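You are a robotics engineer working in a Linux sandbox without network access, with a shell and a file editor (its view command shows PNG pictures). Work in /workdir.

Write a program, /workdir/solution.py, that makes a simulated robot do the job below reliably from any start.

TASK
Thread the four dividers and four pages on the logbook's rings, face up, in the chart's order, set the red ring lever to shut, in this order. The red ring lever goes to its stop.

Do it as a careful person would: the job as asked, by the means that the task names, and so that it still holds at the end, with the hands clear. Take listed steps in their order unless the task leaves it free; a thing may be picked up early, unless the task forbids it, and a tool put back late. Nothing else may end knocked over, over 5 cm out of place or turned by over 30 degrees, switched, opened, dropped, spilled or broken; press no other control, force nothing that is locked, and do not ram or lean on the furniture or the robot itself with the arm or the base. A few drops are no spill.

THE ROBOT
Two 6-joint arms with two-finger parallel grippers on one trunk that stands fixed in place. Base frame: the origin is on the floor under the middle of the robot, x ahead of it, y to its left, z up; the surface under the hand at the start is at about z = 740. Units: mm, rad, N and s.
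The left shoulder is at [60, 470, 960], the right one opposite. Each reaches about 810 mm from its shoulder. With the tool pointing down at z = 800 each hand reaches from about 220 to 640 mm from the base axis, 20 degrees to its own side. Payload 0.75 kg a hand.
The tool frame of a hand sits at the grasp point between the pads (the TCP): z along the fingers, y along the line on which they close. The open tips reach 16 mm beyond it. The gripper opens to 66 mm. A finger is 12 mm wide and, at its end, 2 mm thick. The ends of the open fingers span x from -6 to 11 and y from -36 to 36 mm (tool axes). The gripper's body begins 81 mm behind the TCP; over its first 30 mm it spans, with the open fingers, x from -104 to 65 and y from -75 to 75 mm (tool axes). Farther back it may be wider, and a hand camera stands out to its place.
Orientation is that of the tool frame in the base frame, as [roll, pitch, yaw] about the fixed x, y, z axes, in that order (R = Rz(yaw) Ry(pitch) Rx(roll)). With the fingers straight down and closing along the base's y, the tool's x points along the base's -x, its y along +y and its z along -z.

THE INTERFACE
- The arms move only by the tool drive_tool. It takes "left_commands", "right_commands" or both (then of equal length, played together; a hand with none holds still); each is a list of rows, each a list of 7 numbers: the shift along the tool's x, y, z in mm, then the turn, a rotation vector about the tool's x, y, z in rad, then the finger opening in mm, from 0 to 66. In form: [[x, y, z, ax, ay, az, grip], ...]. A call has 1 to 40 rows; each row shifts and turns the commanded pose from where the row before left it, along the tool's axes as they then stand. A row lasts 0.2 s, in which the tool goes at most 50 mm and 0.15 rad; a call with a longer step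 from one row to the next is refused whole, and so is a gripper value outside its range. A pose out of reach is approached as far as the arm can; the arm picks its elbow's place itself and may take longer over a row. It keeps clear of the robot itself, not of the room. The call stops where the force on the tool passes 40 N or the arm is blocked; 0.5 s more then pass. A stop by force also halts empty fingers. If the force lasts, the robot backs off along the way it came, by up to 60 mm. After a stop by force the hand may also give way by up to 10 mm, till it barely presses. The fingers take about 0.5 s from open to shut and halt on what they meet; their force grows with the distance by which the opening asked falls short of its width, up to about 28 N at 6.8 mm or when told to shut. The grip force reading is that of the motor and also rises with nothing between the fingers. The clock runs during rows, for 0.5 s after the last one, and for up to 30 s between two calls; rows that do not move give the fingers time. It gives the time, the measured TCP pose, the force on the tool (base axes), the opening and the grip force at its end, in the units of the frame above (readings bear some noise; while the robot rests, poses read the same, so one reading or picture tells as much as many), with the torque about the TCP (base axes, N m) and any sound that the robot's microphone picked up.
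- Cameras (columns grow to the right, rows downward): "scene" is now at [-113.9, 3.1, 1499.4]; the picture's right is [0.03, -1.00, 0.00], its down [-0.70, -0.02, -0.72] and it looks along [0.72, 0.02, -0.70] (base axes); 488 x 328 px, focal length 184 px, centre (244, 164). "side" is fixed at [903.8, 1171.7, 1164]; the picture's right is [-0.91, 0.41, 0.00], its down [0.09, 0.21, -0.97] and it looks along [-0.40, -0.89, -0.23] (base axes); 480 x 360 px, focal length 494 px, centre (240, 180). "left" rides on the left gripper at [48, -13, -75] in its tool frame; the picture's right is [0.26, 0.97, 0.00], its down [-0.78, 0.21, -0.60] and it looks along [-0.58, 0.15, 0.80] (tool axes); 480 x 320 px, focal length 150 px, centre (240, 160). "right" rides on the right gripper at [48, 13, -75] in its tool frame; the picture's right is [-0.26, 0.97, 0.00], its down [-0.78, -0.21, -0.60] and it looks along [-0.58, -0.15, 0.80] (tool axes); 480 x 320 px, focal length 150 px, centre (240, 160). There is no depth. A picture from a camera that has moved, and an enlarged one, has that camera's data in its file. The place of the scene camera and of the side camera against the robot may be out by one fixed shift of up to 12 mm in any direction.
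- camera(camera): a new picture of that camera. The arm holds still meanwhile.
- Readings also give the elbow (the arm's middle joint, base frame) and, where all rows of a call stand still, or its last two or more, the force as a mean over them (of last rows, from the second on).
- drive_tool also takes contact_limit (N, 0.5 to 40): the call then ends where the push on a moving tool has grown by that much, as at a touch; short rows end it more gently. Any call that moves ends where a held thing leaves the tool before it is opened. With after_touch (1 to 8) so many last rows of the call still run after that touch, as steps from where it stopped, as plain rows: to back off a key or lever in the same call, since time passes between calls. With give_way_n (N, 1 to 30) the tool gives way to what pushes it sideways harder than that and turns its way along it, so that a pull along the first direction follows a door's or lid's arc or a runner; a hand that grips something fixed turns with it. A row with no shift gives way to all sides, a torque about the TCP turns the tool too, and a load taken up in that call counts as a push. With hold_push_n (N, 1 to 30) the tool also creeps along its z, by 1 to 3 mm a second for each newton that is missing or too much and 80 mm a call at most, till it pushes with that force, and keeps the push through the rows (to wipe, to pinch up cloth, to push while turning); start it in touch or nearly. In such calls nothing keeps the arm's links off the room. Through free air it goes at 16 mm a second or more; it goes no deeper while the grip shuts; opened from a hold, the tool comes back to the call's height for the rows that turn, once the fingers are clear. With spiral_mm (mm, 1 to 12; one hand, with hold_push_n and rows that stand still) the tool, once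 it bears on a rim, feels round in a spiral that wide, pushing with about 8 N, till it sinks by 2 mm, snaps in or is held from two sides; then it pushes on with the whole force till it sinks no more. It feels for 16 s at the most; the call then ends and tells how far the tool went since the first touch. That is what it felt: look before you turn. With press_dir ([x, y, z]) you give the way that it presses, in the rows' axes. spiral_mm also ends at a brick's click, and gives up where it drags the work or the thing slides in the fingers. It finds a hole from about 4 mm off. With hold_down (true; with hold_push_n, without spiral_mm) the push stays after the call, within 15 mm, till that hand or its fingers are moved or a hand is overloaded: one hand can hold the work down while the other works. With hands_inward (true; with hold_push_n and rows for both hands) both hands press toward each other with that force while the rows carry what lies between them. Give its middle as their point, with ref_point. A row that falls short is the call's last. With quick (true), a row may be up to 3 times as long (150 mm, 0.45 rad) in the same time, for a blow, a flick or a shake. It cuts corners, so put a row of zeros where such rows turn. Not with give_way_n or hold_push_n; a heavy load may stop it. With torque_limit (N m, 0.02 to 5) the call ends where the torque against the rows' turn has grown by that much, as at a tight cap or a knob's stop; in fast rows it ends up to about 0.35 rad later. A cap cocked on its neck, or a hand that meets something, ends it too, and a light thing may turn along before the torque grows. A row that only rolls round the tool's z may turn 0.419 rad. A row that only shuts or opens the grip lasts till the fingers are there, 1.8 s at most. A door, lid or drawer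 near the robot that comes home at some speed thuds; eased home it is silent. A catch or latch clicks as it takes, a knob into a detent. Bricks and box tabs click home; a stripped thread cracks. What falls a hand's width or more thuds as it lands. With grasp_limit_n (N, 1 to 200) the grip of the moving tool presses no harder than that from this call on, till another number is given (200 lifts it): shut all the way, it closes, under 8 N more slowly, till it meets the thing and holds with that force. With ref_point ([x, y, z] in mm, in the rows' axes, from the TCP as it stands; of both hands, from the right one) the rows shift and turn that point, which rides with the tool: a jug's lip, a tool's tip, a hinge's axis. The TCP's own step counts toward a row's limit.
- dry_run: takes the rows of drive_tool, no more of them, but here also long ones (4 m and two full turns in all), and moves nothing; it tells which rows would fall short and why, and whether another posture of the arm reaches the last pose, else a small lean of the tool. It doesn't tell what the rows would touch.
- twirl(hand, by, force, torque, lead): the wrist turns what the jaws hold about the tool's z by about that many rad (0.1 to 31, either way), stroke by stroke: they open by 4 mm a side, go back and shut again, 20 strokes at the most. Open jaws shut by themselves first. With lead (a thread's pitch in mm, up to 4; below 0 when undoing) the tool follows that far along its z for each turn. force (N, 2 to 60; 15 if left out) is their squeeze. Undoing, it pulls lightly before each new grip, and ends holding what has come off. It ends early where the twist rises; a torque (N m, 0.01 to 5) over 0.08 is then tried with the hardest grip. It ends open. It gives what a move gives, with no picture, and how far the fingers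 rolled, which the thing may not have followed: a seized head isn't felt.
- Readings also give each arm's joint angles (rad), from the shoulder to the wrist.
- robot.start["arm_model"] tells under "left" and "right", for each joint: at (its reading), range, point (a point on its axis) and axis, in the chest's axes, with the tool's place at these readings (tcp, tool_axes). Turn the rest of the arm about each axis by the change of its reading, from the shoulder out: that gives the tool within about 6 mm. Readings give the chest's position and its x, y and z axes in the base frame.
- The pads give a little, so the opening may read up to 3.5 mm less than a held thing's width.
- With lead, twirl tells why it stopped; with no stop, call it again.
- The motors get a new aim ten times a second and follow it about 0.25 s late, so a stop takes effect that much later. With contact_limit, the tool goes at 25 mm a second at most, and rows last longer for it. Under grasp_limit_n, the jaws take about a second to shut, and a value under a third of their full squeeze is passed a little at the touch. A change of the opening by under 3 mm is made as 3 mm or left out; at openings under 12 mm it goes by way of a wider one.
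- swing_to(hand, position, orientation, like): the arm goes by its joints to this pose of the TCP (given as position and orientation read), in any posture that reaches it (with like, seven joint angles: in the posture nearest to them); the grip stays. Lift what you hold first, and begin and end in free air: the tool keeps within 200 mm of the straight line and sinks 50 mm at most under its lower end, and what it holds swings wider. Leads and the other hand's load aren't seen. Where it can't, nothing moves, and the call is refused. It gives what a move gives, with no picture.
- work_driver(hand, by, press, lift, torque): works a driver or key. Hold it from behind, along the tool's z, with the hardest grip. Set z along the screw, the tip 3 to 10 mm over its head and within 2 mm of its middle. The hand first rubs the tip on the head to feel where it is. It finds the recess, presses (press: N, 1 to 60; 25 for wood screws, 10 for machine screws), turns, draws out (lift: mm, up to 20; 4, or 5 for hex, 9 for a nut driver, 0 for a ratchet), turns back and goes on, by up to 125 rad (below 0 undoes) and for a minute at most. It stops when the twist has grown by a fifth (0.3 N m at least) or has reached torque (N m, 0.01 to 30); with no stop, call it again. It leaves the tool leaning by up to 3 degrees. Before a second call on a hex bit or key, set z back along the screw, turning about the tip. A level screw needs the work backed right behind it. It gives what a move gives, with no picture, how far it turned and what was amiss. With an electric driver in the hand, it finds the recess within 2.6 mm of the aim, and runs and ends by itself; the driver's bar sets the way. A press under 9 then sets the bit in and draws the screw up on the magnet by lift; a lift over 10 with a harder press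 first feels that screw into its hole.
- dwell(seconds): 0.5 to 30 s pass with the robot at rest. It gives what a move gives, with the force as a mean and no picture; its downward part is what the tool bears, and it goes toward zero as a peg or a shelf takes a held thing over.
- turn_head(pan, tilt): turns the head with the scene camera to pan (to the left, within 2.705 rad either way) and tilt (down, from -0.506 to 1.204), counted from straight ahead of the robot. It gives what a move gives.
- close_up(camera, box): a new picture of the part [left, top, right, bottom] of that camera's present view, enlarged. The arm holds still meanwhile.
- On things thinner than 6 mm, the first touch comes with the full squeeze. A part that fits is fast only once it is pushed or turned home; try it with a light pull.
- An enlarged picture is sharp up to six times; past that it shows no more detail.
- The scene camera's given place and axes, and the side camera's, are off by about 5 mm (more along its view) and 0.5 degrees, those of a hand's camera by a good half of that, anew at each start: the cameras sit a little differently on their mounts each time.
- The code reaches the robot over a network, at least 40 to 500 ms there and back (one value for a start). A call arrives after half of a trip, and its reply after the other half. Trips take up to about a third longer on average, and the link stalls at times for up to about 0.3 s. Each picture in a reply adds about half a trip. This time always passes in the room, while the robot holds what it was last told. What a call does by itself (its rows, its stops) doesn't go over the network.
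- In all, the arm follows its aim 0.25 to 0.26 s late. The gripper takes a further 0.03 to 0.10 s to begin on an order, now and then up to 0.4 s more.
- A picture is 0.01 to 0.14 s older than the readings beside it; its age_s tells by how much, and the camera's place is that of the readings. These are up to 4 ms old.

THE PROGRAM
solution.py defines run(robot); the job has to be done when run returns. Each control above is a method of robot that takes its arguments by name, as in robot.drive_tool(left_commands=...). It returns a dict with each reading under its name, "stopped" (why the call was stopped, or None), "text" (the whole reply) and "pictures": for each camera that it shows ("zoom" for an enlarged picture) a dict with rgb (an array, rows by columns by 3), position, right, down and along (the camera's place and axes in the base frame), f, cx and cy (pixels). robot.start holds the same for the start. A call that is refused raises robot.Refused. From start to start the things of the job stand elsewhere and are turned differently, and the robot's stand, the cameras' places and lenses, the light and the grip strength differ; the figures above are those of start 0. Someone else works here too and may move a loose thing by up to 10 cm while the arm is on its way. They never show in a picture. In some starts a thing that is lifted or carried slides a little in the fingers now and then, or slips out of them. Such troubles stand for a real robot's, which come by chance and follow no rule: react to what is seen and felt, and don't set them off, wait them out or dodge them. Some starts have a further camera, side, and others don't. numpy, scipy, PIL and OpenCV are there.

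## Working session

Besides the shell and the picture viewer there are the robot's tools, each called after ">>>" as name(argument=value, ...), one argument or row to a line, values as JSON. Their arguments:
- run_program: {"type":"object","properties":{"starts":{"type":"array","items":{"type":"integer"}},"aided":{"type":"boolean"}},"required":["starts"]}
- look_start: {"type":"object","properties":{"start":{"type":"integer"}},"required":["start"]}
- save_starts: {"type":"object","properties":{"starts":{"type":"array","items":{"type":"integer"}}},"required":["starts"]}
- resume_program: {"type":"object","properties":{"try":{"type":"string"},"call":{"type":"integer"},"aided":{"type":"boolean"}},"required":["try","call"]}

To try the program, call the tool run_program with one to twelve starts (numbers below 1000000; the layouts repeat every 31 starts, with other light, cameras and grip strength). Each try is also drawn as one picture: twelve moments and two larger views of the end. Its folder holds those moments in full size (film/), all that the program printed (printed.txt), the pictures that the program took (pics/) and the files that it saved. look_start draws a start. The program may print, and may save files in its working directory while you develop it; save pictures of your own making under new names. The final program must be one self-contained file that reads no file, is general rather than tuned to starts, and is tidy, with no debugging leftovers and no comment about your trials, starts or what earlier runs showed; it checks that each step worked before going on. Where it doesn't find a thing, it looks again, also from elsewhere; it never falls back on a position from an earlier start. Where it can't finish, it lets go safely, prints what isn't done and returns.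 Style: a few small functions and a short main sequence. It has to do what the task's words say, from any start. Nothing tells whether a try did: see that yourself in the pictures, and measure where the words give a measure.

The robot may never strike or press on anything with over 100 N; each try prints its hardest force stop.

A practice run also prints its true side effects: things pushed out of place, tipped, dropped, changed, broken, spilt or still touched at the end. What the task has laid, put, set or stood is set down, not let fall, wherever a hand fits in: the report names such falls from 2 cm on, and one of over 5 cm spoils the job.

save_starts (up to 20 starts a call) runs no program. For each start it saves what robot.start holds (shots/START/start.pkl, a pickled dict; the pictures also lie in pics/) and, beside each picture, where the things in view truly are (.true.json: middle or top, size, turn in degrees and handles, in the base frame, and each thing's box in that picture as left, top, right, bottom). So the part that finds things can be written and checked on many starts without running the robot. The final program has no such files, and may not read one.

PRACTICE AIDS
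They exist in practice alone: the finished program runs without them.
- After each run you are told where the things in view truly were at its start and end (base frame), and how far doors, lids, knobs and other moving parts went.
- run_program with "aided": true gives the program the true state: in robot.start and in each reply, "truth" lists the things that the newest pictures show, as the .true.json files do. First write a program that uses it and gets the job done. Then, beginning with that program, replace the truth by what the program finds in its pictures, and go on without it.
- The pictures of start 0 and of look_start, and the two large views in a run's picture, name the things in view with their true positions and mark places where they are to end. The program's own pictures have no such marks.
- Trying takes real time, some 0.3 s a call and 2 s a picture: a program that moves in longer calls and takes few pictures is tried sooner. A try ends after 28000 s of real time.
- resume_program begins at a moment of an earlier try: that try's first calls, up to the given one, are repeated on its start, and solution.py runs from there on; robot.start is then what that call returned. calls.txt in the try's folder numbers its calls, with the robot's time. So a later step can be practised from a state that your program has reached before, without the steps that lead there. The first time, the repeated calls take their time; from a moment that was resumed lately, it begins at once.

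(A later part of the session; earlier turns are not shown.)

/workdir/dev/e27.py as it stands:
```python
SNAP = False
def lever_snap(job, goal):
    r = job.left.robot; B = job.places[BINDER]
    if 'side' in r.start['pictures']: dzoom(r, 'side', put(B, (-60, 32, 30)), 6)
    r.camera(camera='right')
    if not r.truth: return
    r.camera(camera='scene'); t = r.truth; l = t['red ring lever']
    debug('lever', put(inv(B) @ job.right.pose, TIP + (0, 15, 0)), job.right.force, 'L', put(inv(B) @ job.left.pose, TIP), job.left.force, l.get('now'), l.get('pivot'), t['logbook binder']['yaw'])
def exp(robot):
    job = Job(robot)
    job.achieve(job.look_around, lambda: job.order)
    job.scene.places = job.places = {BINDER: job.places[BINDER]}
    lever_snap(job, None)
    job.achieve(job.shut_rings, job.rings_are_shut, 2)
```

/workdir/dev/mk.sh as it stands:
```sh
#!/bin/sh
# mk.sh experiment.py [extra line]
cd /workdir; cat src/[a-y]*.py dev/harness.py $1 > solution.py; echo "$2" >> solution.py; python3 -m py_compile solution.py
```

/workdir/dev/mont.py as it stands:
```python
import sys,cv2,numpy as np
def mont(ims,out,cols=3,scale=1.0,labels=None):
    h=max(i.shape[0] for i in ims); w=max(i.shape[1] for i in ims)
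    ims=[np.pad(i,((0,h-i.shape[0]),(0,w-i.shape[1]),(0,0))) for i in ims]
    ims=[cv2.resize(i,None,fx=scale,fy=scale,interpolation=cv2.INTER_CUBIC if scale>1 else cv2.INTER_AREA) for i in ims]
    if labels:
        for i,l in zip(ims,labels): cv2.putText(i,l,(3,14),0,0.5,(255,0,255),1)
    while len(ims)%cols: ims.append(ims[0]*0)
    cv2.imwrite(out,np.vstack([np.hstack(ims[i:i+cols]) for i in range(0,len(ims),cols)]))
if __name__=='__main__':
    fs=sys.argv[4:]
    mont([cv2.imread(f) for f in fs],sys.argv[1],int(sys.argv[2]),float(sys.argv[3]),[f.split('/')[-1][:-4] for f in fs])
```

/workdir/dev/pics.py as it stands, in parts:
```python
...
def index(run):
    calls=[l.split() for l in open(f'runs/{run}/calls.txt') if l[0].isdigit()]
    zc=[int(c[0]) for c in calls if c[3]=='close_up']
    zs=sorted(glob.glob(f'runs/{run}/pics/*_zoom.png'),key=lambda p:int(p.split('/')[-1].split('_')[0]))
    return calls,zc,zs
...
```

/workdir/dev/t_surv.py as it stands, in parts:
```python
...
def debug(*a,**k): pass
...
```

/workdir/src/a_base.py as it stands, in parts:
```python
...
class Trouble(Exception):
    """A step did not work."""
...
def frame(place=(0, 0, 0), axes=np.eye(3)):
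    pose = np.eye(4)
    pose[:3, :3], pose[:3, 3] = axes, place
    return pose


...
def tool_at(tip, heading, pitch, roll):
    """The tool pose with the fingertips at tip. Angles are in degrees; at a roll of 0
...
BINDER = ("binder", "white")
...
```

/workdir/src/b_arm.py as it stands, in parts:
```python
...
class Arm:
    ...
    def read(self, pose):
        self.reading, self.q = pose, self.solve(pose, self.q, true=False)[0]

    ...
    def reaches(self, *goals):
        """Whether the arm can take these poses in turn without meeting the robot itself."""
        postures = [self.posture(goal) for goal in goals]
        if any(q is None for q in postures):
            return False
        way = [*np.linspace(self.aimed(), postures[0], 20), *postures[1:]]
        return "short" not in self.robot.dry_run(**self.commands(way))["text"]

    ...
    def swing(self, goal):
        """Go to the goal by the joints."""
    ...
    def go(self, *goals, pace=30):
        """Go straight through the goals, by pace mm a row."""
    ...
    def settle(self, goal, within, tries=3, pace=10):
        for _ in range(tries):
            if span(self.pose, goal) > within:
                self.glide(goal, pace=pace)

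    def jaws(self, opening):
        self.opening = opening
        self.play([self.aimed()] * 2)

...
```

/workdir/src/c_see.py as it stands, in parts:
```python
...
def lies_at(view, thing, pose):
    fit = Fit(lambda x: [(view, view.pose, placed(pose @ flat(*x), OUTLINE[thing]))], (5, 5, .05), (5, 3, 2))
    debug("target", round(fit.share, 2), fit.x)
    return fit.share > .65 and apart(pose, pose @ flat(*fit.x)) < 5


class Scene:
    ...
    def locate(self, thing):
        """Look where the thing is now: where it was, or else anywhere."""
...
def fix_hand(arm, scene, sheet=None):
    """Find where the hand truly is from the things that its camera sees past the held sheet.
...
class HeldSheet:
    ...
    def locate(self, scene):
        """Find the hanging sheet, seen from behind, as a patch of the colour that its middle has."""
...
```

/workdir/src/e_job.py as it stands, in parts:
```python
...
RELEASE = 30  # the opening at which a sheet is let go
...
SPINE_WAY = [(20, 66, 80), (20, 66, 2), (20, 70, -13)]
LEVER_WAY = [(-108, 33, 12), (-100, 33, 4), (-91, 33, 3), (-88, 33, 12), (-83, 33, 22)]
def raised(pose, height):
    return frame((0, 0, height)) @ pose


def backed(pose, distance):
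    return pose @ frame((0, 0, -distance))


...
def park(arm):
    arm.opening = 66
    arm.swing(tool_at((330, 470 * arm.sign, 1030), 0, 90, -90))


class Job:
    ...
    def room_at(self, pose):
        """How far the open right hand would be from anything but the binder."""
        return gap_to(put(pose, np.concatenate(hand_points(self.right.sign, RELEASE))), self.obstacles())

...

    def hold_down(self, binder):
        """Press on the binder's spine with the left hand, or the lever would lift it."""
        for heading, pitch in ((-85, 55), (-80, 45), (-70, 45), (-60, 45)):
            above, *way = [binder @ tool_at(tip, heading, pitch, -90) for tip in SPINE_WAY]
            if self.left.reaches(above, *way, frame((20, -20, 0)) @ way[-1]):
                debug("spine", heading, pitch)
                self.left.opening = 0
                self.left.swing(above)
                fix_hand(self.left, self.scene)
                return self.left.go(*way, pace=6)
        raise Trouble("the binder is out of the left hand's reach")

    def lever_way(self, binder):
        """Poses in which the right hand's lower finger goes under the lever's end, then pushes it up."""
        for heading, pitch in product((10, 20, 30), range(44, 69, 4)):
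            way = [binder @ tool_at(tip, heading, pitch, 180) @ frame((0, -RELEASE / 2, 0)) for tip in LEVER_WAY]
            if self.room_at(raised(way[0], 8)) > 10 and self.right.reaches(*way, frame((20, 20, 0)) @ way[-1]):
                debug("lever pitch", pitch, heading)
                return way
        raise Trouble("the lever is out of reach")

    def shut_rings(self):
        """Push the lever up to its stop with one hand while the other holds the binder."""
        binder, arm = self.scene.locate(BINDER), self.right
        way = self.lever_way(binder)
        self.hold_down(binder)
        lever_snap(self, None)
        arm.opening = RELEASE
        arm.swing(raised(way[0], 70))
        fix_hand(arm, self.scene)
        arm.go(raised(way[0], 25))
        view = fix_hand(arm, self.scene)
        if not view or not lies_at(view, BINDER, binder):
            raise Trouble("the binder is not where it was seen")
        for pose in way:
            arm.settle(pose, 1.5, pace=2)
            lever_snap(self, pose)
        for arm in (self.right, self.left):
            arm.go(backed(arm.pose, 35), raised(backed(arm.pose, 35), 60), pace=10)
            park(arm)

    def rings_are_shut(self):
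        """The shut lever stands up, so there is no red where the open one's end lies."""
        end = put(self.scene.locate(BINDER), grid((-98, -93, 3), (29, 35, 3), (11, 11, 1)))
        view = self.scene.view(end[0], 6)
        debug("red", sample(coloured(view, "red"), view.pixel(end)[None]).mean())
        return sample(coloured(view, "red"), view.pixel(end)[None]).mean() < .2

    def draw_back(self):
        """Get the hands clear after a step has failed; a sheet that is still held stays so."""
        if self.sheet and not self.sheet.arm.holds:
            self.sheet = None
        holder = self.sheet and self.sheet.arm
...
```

```bash
cd /workdir && for s in 20 18 10 12 13 6; do echo == $s; sed -n '/^2[56] lever pitch/,$p' runs/069_start$s/dbg.txt | cut -c1-170; done
```

```text
== 20
26 lever pitch 44 10
27 spine -60 45
29 fix left [ 3.9 -9.4 -2.7 -0.5 -0.1  0.2] 1.0 149 150
33 lever [ -83.5 -311.8  285.7] [5.4 0.  3.3] L [22.2 64.1  4.8] [-4.3  3.7  8.2] 45.0 [373.0, -116.0, 746.0] -95.0
35 fix right [-4.7  9.9 12.7  2.2  3.7 -1.9] 2.0 113 152
37 fix right [ 1.1 -3.3 -1.  -0.1 -0.1  0.6] 1.9 119 165
37 target 0.72 [-0.  0.  0.]
43 lever [-107.7   32.6   12.3] [-1.2 -1.6 -0.6] L [22.2 64.1  4.8] [-4.3  3.7  8.2] 45.0 [373.0, -116.0, 746.0] -95.0
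48 lever [-100.    33.1    5. ] [-0.1 -1.3 -0.1] L [22.2 64.1  4.8] [-4.3  3.7  8.2] 45.0 [373.0, -116.0, 746.0] -95.0
52 lever [-90.   32.4   3.3] [-0.6 -2.6  0.3] L [22.2 64.1  4.8] [-4.3  3.7  8.2] 45.0 [373.0, -116.0, 746.0] -95.0
58 lever [-87.9  32.1  11.1] [-0.5  1.2 -0.9] L [22.2 64.1  4.8] [-4.3  3.7  8.2] 45.0 [374.0, -116.0, 746.0] -95.0
62 lever [-83.   34.   21.8] [-0.4  1.1 -0.4] L [22.2 64.1  4.8] [-4.3  3.7  8.2] 45.0 [374.0, -116.0, 746.0] -95.0
67 check ('binder', 'white') 0.99 [-4.6  6.6  0.7]
68 red 1.0
69 check ('binder', 'white') 0.99 [-0. -0.  0.]
70 lever pitch 44 10
71 spine -70 45
73 fix left [ 0.5 -0.3 -0.3  0.1  0.   0.1] 0.5 142 146
77 lever [ -85.2 -317.8  279.3] [ 0.6  0.7 -4.2] L [22.1 64.3  4.4] [-3.1  2.9  8.1] 45.0 [369.0, -109.0, 746.0] -94.0
79 fix right [-0.2  3.2 -1.6 -0.1 -0.2 -0.7] 2.1 115 157
81 fix right [ 2.1 -4.4 -0.2 -0.3 -0.1  0.9] 2.9 123 170
81 target 0.72 [-0.1  0.  -0. ]
85 lever [-108.2   32.4   11.6] [ 0.2  1.4 -1.2] L [22.1 64.3  4.4] [-3.1  2.9  8.1] 45.0 [369.0, -109.0, 746.0] -94.0
89 lever [-99.5  31.9   3.1] [-0.6 -0.3 -0.9] L [22.1 64.3  4.4] [-3.1  2.9  8.1] 45.0 [369.0, -109.0, 746.0] -94.0
94 lever [-91.6  32.9   2.9] [-2.5 -1.8  0.2] L [22.1 64.3  4.4] [-3.1  2.9  8.1] 45.0 [373.0, -108.0, 746.0] -94.0
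99 lever [-87.4  32.8  12.8] [ 0.4 -0.8 -0.7] L [22.1 64.3  4.4] [-3.1  2.9  8.1] 45.0 [373.0, -108.0, 746.0] -94.0
103 lever [-82.1  34.1  22.4] [ 0.7  0.7 -1.1] L [22.1 64.3  4.4] [-3.1  2.9  8.1] 45.0 [373.0, -108.0, 746.0] -94.0
108 check ('binder', 'white') 0.99 [1.2 7.4 0.5]
109 red 1.0
== 18
26 lever pitch 44 10
27 spine -85 55
29 fix left [-5.8  1.8  3.5  0.2 -1.1 -3.1] 1.0 145 149
33 lever [-241.5 -370.5  284.1] [5.6 1.2 3.1] L [21.5 63.4  2. ] [0.6 0.5 6.6] 45.0 [422.0, -21.0, 746.0] -79.0
35 fix right [ 16.3 -11.9  13.7   1.6   6.1   2.6] 2.3 107 170
37 fix right [ 6.   3.5  0.2 -1.6  0.2  1.2] 4.2 113 176
37 TROUBLE the binder is not where it was seen
45 check ('binder', 'white') 0.99 [-11.6   6.4   0.9]
46 red 1.0
47 check ('binder', 'white') 0.99 [0. 0. 0.]
48 lever pitch 44 10
49 spine -85 55
51 fix left [ 0.3  0.2  0.4  0.1 -0.   0. ] 0.3 160 163
55 lever [-235.8 -372.4  282.3] [ 1.9 -0.5 -0.1] L [20.8 63.8  1.4] [-5.9  5.6 17. ] 45.0 [414.0, -23.0, 746.0] -79.0
57 fix right [-7.5 10.8 -5.3  0.5  0.6 -0.2] 2.5 123 175
59 fix right [ 7.1 -1.4 -0.5 -1.6 -0.1  2. ] 6.2 98 175
59 TROUBLE the binder is not where it was seen
67 check ('binder', 'white') 0.99 [-8.5  2.3 -0.6]
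68 red 1.0
== 10
26 lever pitch 44 10
27 spine -70 45
29 fix left [-1.4  3.2  9.3  0.5  1.1  4.6] 1.6 143 145
33 lever [ -85.9 -297.7  286.5] [4.4 0.  2.2] L [22.6 64.3  3.3] [ 0.6 -0.2  8.2] 45.0 [349.0, -117.0, 746.0] -91.0
35 fix right [ 6.3 -1.2  3.4 -0.9 -0.1  4.9] 1.3 110 134
37 fix right [ 0.6  0.4 -0.5  0.1 -0.1 -0. ] 0.7 147 180
37 target 0.82 [ 0.  0. -0.]
43 lever [-106.2   31.8   11.5] [-0.1  1.5 -1.2] L [22.6 64.3  3.3] [ 0.6 -0.2  8.2] 45.0 [349.0, -117.0, 746.0] -91.0
49 lever [-100.1   32.8    4.1] [-1.3 -0.1 -0.3] L [22.6 64.3  3.3] [ 0.6 -0.2  8.2] 45.0 [349.0, -117.0, 746.0] -91.0
53 lever [-90.7  32.2   2.5] [ 0.  -1.5  1.4] L [22.6 64.3  3.3] [ 0.6 -0.2  8.2] 45.0 [349.0, -117.0, 746.0] -91.0
59 lever [-89.4  32.5   9.9] [-0.5 -0.1 -2.1] L [22.6 64.3  3.3] [ 0.6 -0.2  8.2] 33.6 [349.0, -117.0, 746.0] -91.0
65 lever [-82.6  34.2  22.4] [ 1.2  2.5 -1.7] L [22.6 64.3  3.3] [ 0.6 -0.2  8.2] -0.0 [349.0, -117.0, 746.0] -91.0
70 check ('binder', 'white') 1.0 [-5.3 12.6  1.7]
71 red 0.0
== 12
26 lever pitch 44 10
27 spine -80 45
29 fix left [ -2.8  11.5 -16.1   1.1  -4.8  -5.5] 2.7 130 132
33 lever [-175.9 -410.4  284.9] [4.5 0.2 1.2] L [23.7 65.   3.9] [-2.9  3.   8.1] 45.0 [448.0, -12.0, 746.0] -90.0
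35 fix right [ 1.4  1.9 -4.5  0.4  0.8 -1.5] 0.5 133 151
37 fix right [ 0.4  0.6 -0.3 -0.2 -0.  -0.1] 0.5 154 183
37 target 0.84 [-0.  0. -0.]
41 lever [-106.8   32.3   11.7] [-1.  -2.6 -0.5] L [23.7 65.   3.9] [-2.9  3.   8.1] 45.0 [448.0, -12.0, 746.0] -90.0
45 lever [-99.4  32.7   3.7] [-0.6 -2.2  0. ] L [23.7 65.   3.9] [-2.9  3.   8.1] 45.0 [448.0, -12.0, 746.0] -90.0
50 lever [-90.4  33.    3.7] [-0.8 -0.2  0.4] L [23.7 65.   3.9] [-2.9  3.   8.1] 45.0 [448.0, -12.0, 746.0] -90.0
56 lever [-87.4  31.6   9.6] [-1.5 -1.7 -2.1] L [23.7 65.   3.9] [-2.9  3.   8.1] 33.7 [448.0, -12.0, 746.0] -90.0
61 lever [-82.3  33.7  22.8] [ 1.3  4.4 -1.4] L [23.7 65.   3.9] [-2.9  3.   8.1] -0.0 [448.0, -12.0, 746.0] -90.0
66 check ('binder', 'white') 1.0 [-1.8  6.6  1.1]
67 red 0.0
== 13
26 lever pitch 44 10
27 spine -70 45
29 fix left [ -5.3 -16.2  10.6  -2.3   0.    1.8] 2.3 143 145
33 lever [-155.3 -337.7  283.2] [ 3.2 -0.3  1.4] L [20.7 64.3  3.5] [-4.3  3.4  8.4] 45.0 [413.0, -73.0, 746.0] -89.0
35 fix right [11.4 13.2 -6.5 -2.7 -0.9 -1.2] 1.6 156 172
37 fix right [ 2.3  2.2  1.1 -0.2  0.4 -0.1] 1.0 156 182
37 target 0.86 [0. 0. 0.]
43 lever [-107.5   33.3   12.5] [1.1 1.9 0. ] L [20.7 64.3  3.5] [-4.3  3.4  8.4] 45.0 [413.0, -73.0, 746.0] -89.0
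47 lever [-99.5  31.6   4.2] [-1.4 -2.2  0.7] L [20.7 64.3  3.5] [-4.3  3.4  8.4] 45.0 [413.0, -73.0, 746.0] -89.0
51 lever [-90.2  32.9   3.7] [-1.5  0.2  0.3] L [20.7 64.3  3.5] [-4.3  3.4  8.4] 44.3 [413.0, -73.0, 746.0] -89.0
57 lever [-87.3  32.6  13.5] [-0.8 -2.6 -0.5] L [20.7 64.3  3.5] [-4.3  3.4  8.4] -0.0 [413.0, -73.0, 746.0] -89.0
61 lever [-83.6  32.6  21.9] [-0.1 -1.8 -1.3] L [20.7 64.3  3.5] [-4.3  3.4  8.4] -0.0 [413.0, -73.0, 746.0] -89.0
66 check ('binder', 'white') 1.0 [-2.1  6.1  0.7]
67 red 0.0
== 6
26 lever pitch 44 10
27 spine -85 55
29 fix left [-2.4 -7.   3.   0.1  0.  -3.9] 1.4 161 164
33 lever [ -21.8 -429.   285.5] [4.9 0.7 1.6] L [19.4 61.   3.8] [-8.4  5.8 12.5] 45.0 [382.0, 9.0, 746.0] -101.0
35 fix right [ -4.7   5.1 -12.1   1.9  -1.1   0.6] 1.4 135 158
37 fix right [-0.3  1.4  0.3  0.2  0.1  0.1] 0.8 155 185
37 target 0.84 [0. 0. 0.]
43 lever [-106.6   33.1   11.4] [ 1.2  3.3 -0.7] L [19.4 61.   3.8] [-8.4  5.8 12.5] 45.0 [384.0, 8.0, 746.0] -101.0
47 lever [-98.5  32.5   4.3] [-1.2 -1.9  1. ] L [19.4 61.   3.8] [-8.4  5.8 12.5] 45.0 [384.0, 8.0, 746.0] -101.0
52 lever [-90.   33.2   3.5] [ 1.6  3.  -0.8] L [19.4 61.   3.8] [-8.4  5.8 12.5] 45.0 [384.0, 8.0, 746.0] -101.0
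58 lever [-88.4  32.1   7.8] [-2.7 -5.1 -0.6] L [19.4 61.   3.8] [-8.4  5.8 12.5] 36.2 [384.0, 8.0, 746.0] -101.0
62 lever [-82.5  34.   22.2] [ 1.9  4.9 -2.1] L [19.4 61.   3.8] [-8.4  5.8 12.5] -0.0 [384.0, 8.0, 746.0] -101.0
67 check ('binder', 'white') 1.0 [4.  1.2 0.4]
68 red 0.0
```

```bash
cd /workdir && for s in 21 29 24 17 19; do echo == $s; sed -n '/^2[56] lever pitch/,$p' runs/069_start$s/dbg.txt | grep -v "fix right\|target\|check\|red" | cut -c1-170; done
```

```text
== 21
26 lever pitch 64 10
27 spine -85 55
29 fix left [ 2.7 -9.8  0.4  1.7  1.   1.1] 0.7 164 167
33 lever [-135.5 -348.1  284.6] [ 5.8 -0.5  1.4] L [21.  63.5  3.8] [-3.2  3.8 10. ] 45.0 [348.0, -69.0, 746.0] -81.0
43 lever [-108.1   33.5   12.8] [-1.7 -3.2 -0.3] L [21.  63.5  3.8] [-3.2  3.8 10. ] 45.0 [349.0, -69.0, 746.0] -81.0
47 lever [-99.4  32.2   4.1] [-1.5 -1.6 -0.2] L [21.  63.5  3.8] [-3.2  3.8 10. ] 45.0 [349.0, -69.0, 746.0] -81.0
51 lever [-92.3  32.9   2.6] [-2.6 -1.7 -0.3] L [21.  63.5  3.8] [-3.2  3.8 10. ] 44.4 [351.0, -69.0, 746.0] -81.0
57 lever [-87.   32.8  12.3] [ 0.3  2.6 -1. ] L [21.  63.5  3.8] [-3.2  3.8 10. ] -0.0 [351.0, -69.0, 746.0] -81.0
63 lever [-82.   33.3  23. ] [ 0.8  1.3 -0.9] L [21.  63.5  3.8] [-3.2  3.8 10. ] -0.0 [351.0, -69.0, 746.0] -81.0
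== 29
26 lever pitch 44 10
27 spine -80 45
29 fix left [  5.3   8.6 -13.7  -1.   -1.7  -2.7] 1.6 155 156
33 lever [ -84.1 -317.7  285.5] [ 4.7 -0.7  1.5] L [22.1 63.5  5.8] [-2.9  2.8  8.5] 45.0 [358.0, -113.0, 746.0] -93.0
43 lever [-106.2   33.3   11.5] [-0.4  0.2 -0.5] L [22.1 63.5  5.8] [-2.9  2.8  8.5] 45.0 [358.0, -113.0, 746.0] -93.0
48 lever [-99.6  33.2   3.9] [ 0.2  0.2 -0.8] L [22.1 63.5  5.8] [-2.9  2.8  8.5] 45.0 [358.0, -113.0, 746.0] -93.0
52 lever [-91.1  32.3   2.8] [-1.3 -1.5  2. ] L [22.1 63.5  5.8] [-2.9  2.8  8.5] 45.0 [358.0, -113.0, 746.0] -93.0
58 lever [-87.7  31.9  11.1] [-0.2  0.1 -1.4] L [22.1 63.5  5.8] [-2.9  2.8  8.5] -0.0 [358.0, -113.0, 746.0] -93.0
62 lever [-82.2  32.8  21.3] [-0.2  1.8 -2.9] L [22.1 63.5  5.8] [-2.9  2.8  8.5] -0.0 [358.0, -113.0, 746.0] -93.0
== 24
26 lever pitch 44 10
27 spine -85 55
29 fix left [ 0.   0.9  0.2 -0.6 -0.2 -3.6] 1.2 146 152
33 lever [-211.7 -371.6  287.2] [5.8 0.4 1.6] L [19.7 62.1  3.6] [-4.9  4.7 11.8] 45.0 [367.0, -26.0, 746.0] -76.0
42 lever [-107.3   32.4   12.3] [-1.9 -2.  -0.6] L [19.7 62.1  3.6] [-4.9  4.7 11.8] 45.0 [368.0, -27.0, 746.0] -76.0
46 lever [-100.    32.8    3.9] [-2.1 -3.6 -0.3] L [19.7 62.1  3.6] [-4.9  4.7 11.8] 45.0 [368.0, -27.0, 746.0] -76.0
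52 lever [-92.4  35.4   2.9] [-1.2  3.9  1.2] L [19.7 62.1  3.6] [-4.9  4.7 11.8] 45.0 [371.0, -25.0, 746.0] -76.0
58 lever [-89.1  31.    8.8] [-0.1 -1.2 -2.9] L [19.7 62.1  3.6] [-4.9  4.7 11.8] 38.1 [372.0, -25.0, 746.0] -76.0
64 lever [-82.5  32.2  21.9] [ 0.  -1.1 -0.2] L [19.7 62.1  3.6] [-4.9  4.7 11.8] -0.0 [372.0, -25.0, 746.0] -76.0
== 17
26 lever pitch 44 10
27 spine -85 55
29 fix left [ 1.5 -8.9  8.  -1.9  3.   7.6] 2.3 156 159
33 lever [-118.9 -373.   285.7] [6.1 0.6 0.8] L [20.5 63.7  4.5] [-5.6  4.7  9.7] 45.0 [369.0, -52.0, 746.0] -88.0
43 lever [-107.9   32.1   11.1] [-0.7 -2.2 -0.6] L [20.5 63.7  4.5] [-5.6  4.7  9.7] 45.0 [370.0, -53.0, 746.0] -88.0
47 lever [-100.1   32.5    3.2] [-0.4 -0.5  0.2] L [20.5 63.7  4.5] [-5.6  4.7  9.7] 45.0 [370.0, -53.0, 746.0] -88.0
52 lever [-90.5  33.4   2.9] [ 0.  -0.2 -1.5] L [20.5 63.7  4.5] [-5.6  4.7  9.7] 45.0 [370.0, -53.0, 746.0] -88.0
58 lever [-87.5  32.   11.7] [-0.6 -1.  -1.1] L [20.5 63.7  4.5] [-5.6  4.7  9.7] 30.6 [370.0, -53.0, 746.0] -88.0
63 lever [-82.7  33.   22.5] [-0.4 -0.2 -0.1] L [20.5 63.7  4.5] [-5.6  4.7  9.7] -0.0 [370.0, -53.0, 746.0] -88.0
== 19
26 lever pitch 44 10
27 spine -80 45
29 fix left [  2.8 -10.5   5.4  -1.    1.8   3.3] 1.4 154 158
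33 lever [ -92.5 -437.   283.5] [4.9 0.9 1.5] L [23.  63.5  5.4] [-5.5  3.2  9.5] 45.0 [433.0, 6.0, 746.0] -99.0
42 lever [-107.1   33.2   12.4] [1.5 2.2 0.4] L [23.  63.5  5.4] [-5.5  3.2  9.5] 45.0 [433.0, 6.0, 746.0] -99.0
46 lever [-100.4   32.5    3.8] [-0.6 -3.2  0.2] L [23.  63.5  5.4] [-5.5  3.2  9.5] 45.0 [433.0, 6.0, 746.0] -99.0
50 lever [-90.4  33.4   3.4] [-1.3 -3.3  1.2] L [23.  63.5  5.4] [-5.5  3.2  9.5] 45.0 [433.0, 6.0, 746.0] -99.0
56 lever [-88.6  30.7   6.8] [ 0.4  4.7 -2.9] L [23.  63.5  5.4] [-5.5  3.2  9.5] 38.8 [433.0, 6.0, 746.0] -99.0
62 lever [-83.6  31.5  19. ] [ 0.   1.9 -1.8] L [23.  63.5  5.4] [-5.5  3.2  9.5] -0.0 [433.0, 6.0, 746.0] -99.0
```

```bash
cd /workdir && python3 dev/mont.py /tmp/m.png 2 0.75 runs/069_start20/fit035_fix_0.jpg runs/069_start20/fit037_fix_0.jpg runs/069_start18/fit035_fix_0.jpg runs/069_start18/fit037_fix_0.jpg
```

```text
(no output)
```

View /tmp/m.png

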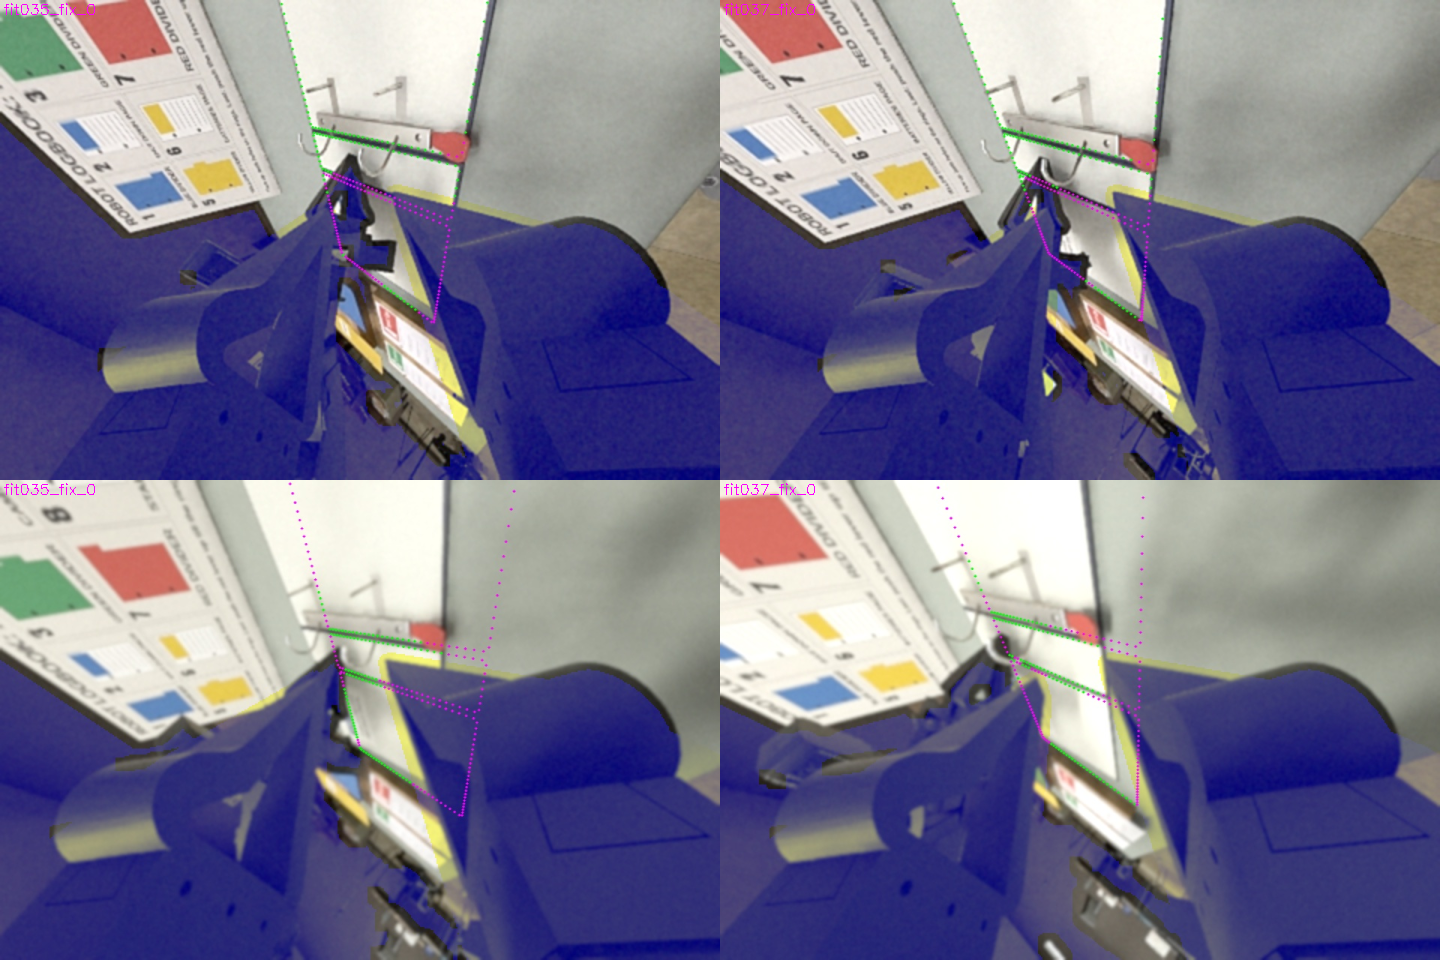

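```bash
cd /workdir && python3 - <<'E'
s=open('src/e_job.py').read()
a=s.index('    def hold_down(self, binder):'); b=s.index('    def rings_are_shut(self):')
new='''    def lever_way(self, binder):
        """Poses in which the right hand's lower finger goes under the lever's end, then pushes it up."""
        for heading, pitch in product((10, 20, 30), range(44, 69, 4)):
            way = [binder @ tool_at(tip, heading, pitch, 180) @ frame((0, -RELEASE / 2, 0)) for tip in LEVER_WAY]
            if self.room_at(raised(way[0], 8)) > 10 and self.right.reaches(*way, frame((15, 15, 0)) @ way[-1]):
                debug("lever pitch", pitch, heading)
                return way
        raise Trouble("the lever is out of reach")

    def hold_down(self, binder):
        """Press on the binder's spine with the left hand, if that reaches it."""
        for heading, pitch in ((-85, 55), (-80, 45), (-70, 45), (-60, 45), (-50, 45)):
            above, *way = [binder @ tool_at(tip, heading, pitch, -90) for tip in SPINE_WAY]
            if self.left.reaches(above, *way, frame((10, -10, 0)) @ way[-1]):
                debug("spine", heading, pitch)
                self.left.opening = 0
                self.left.swing(above)
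                fix_hand(self.left, self.scene)
                return self.left.go(*way, pace=6)

    def shut_rings(self):
        """Push the lever up to its stop, while the other hand keeps the binder from rising with it."""
        binder, arm = self.scene.locate(BINDER), self.right
        way = self.lever_way(binder)
        arm.swing(raised(way[0], 80))
        fix_hand(arm, self.scene)
        arm.go(raised(way[0], 30))
        view = fix_hand(arm, self.scene)
        if not view or not lies_at(view, BINDER, binder):
            raise Trouble("the binder is not where it was seen")
        arm.jaws(RELEASE)
        self.hold_down(binder)
        lever_snap(self, None)
        for pose in way:
            arm.settle(pose, 1.5, pace=2)
            lever_snap(self, pose)
        arm.go(backed(way[-1], 35), raised(backed(way[-1], 35), 60), pace=10)
        self.left.go(raised(self.left.pose, 80), pace=10)
        park(self.left)
        park(self.right)

'''
s=s[:a]+new+s[b:]
open('src/e_job.py','w').write(s)
E
sh dev/mk.sh dev/e27.py
```

```text
(no output)
```

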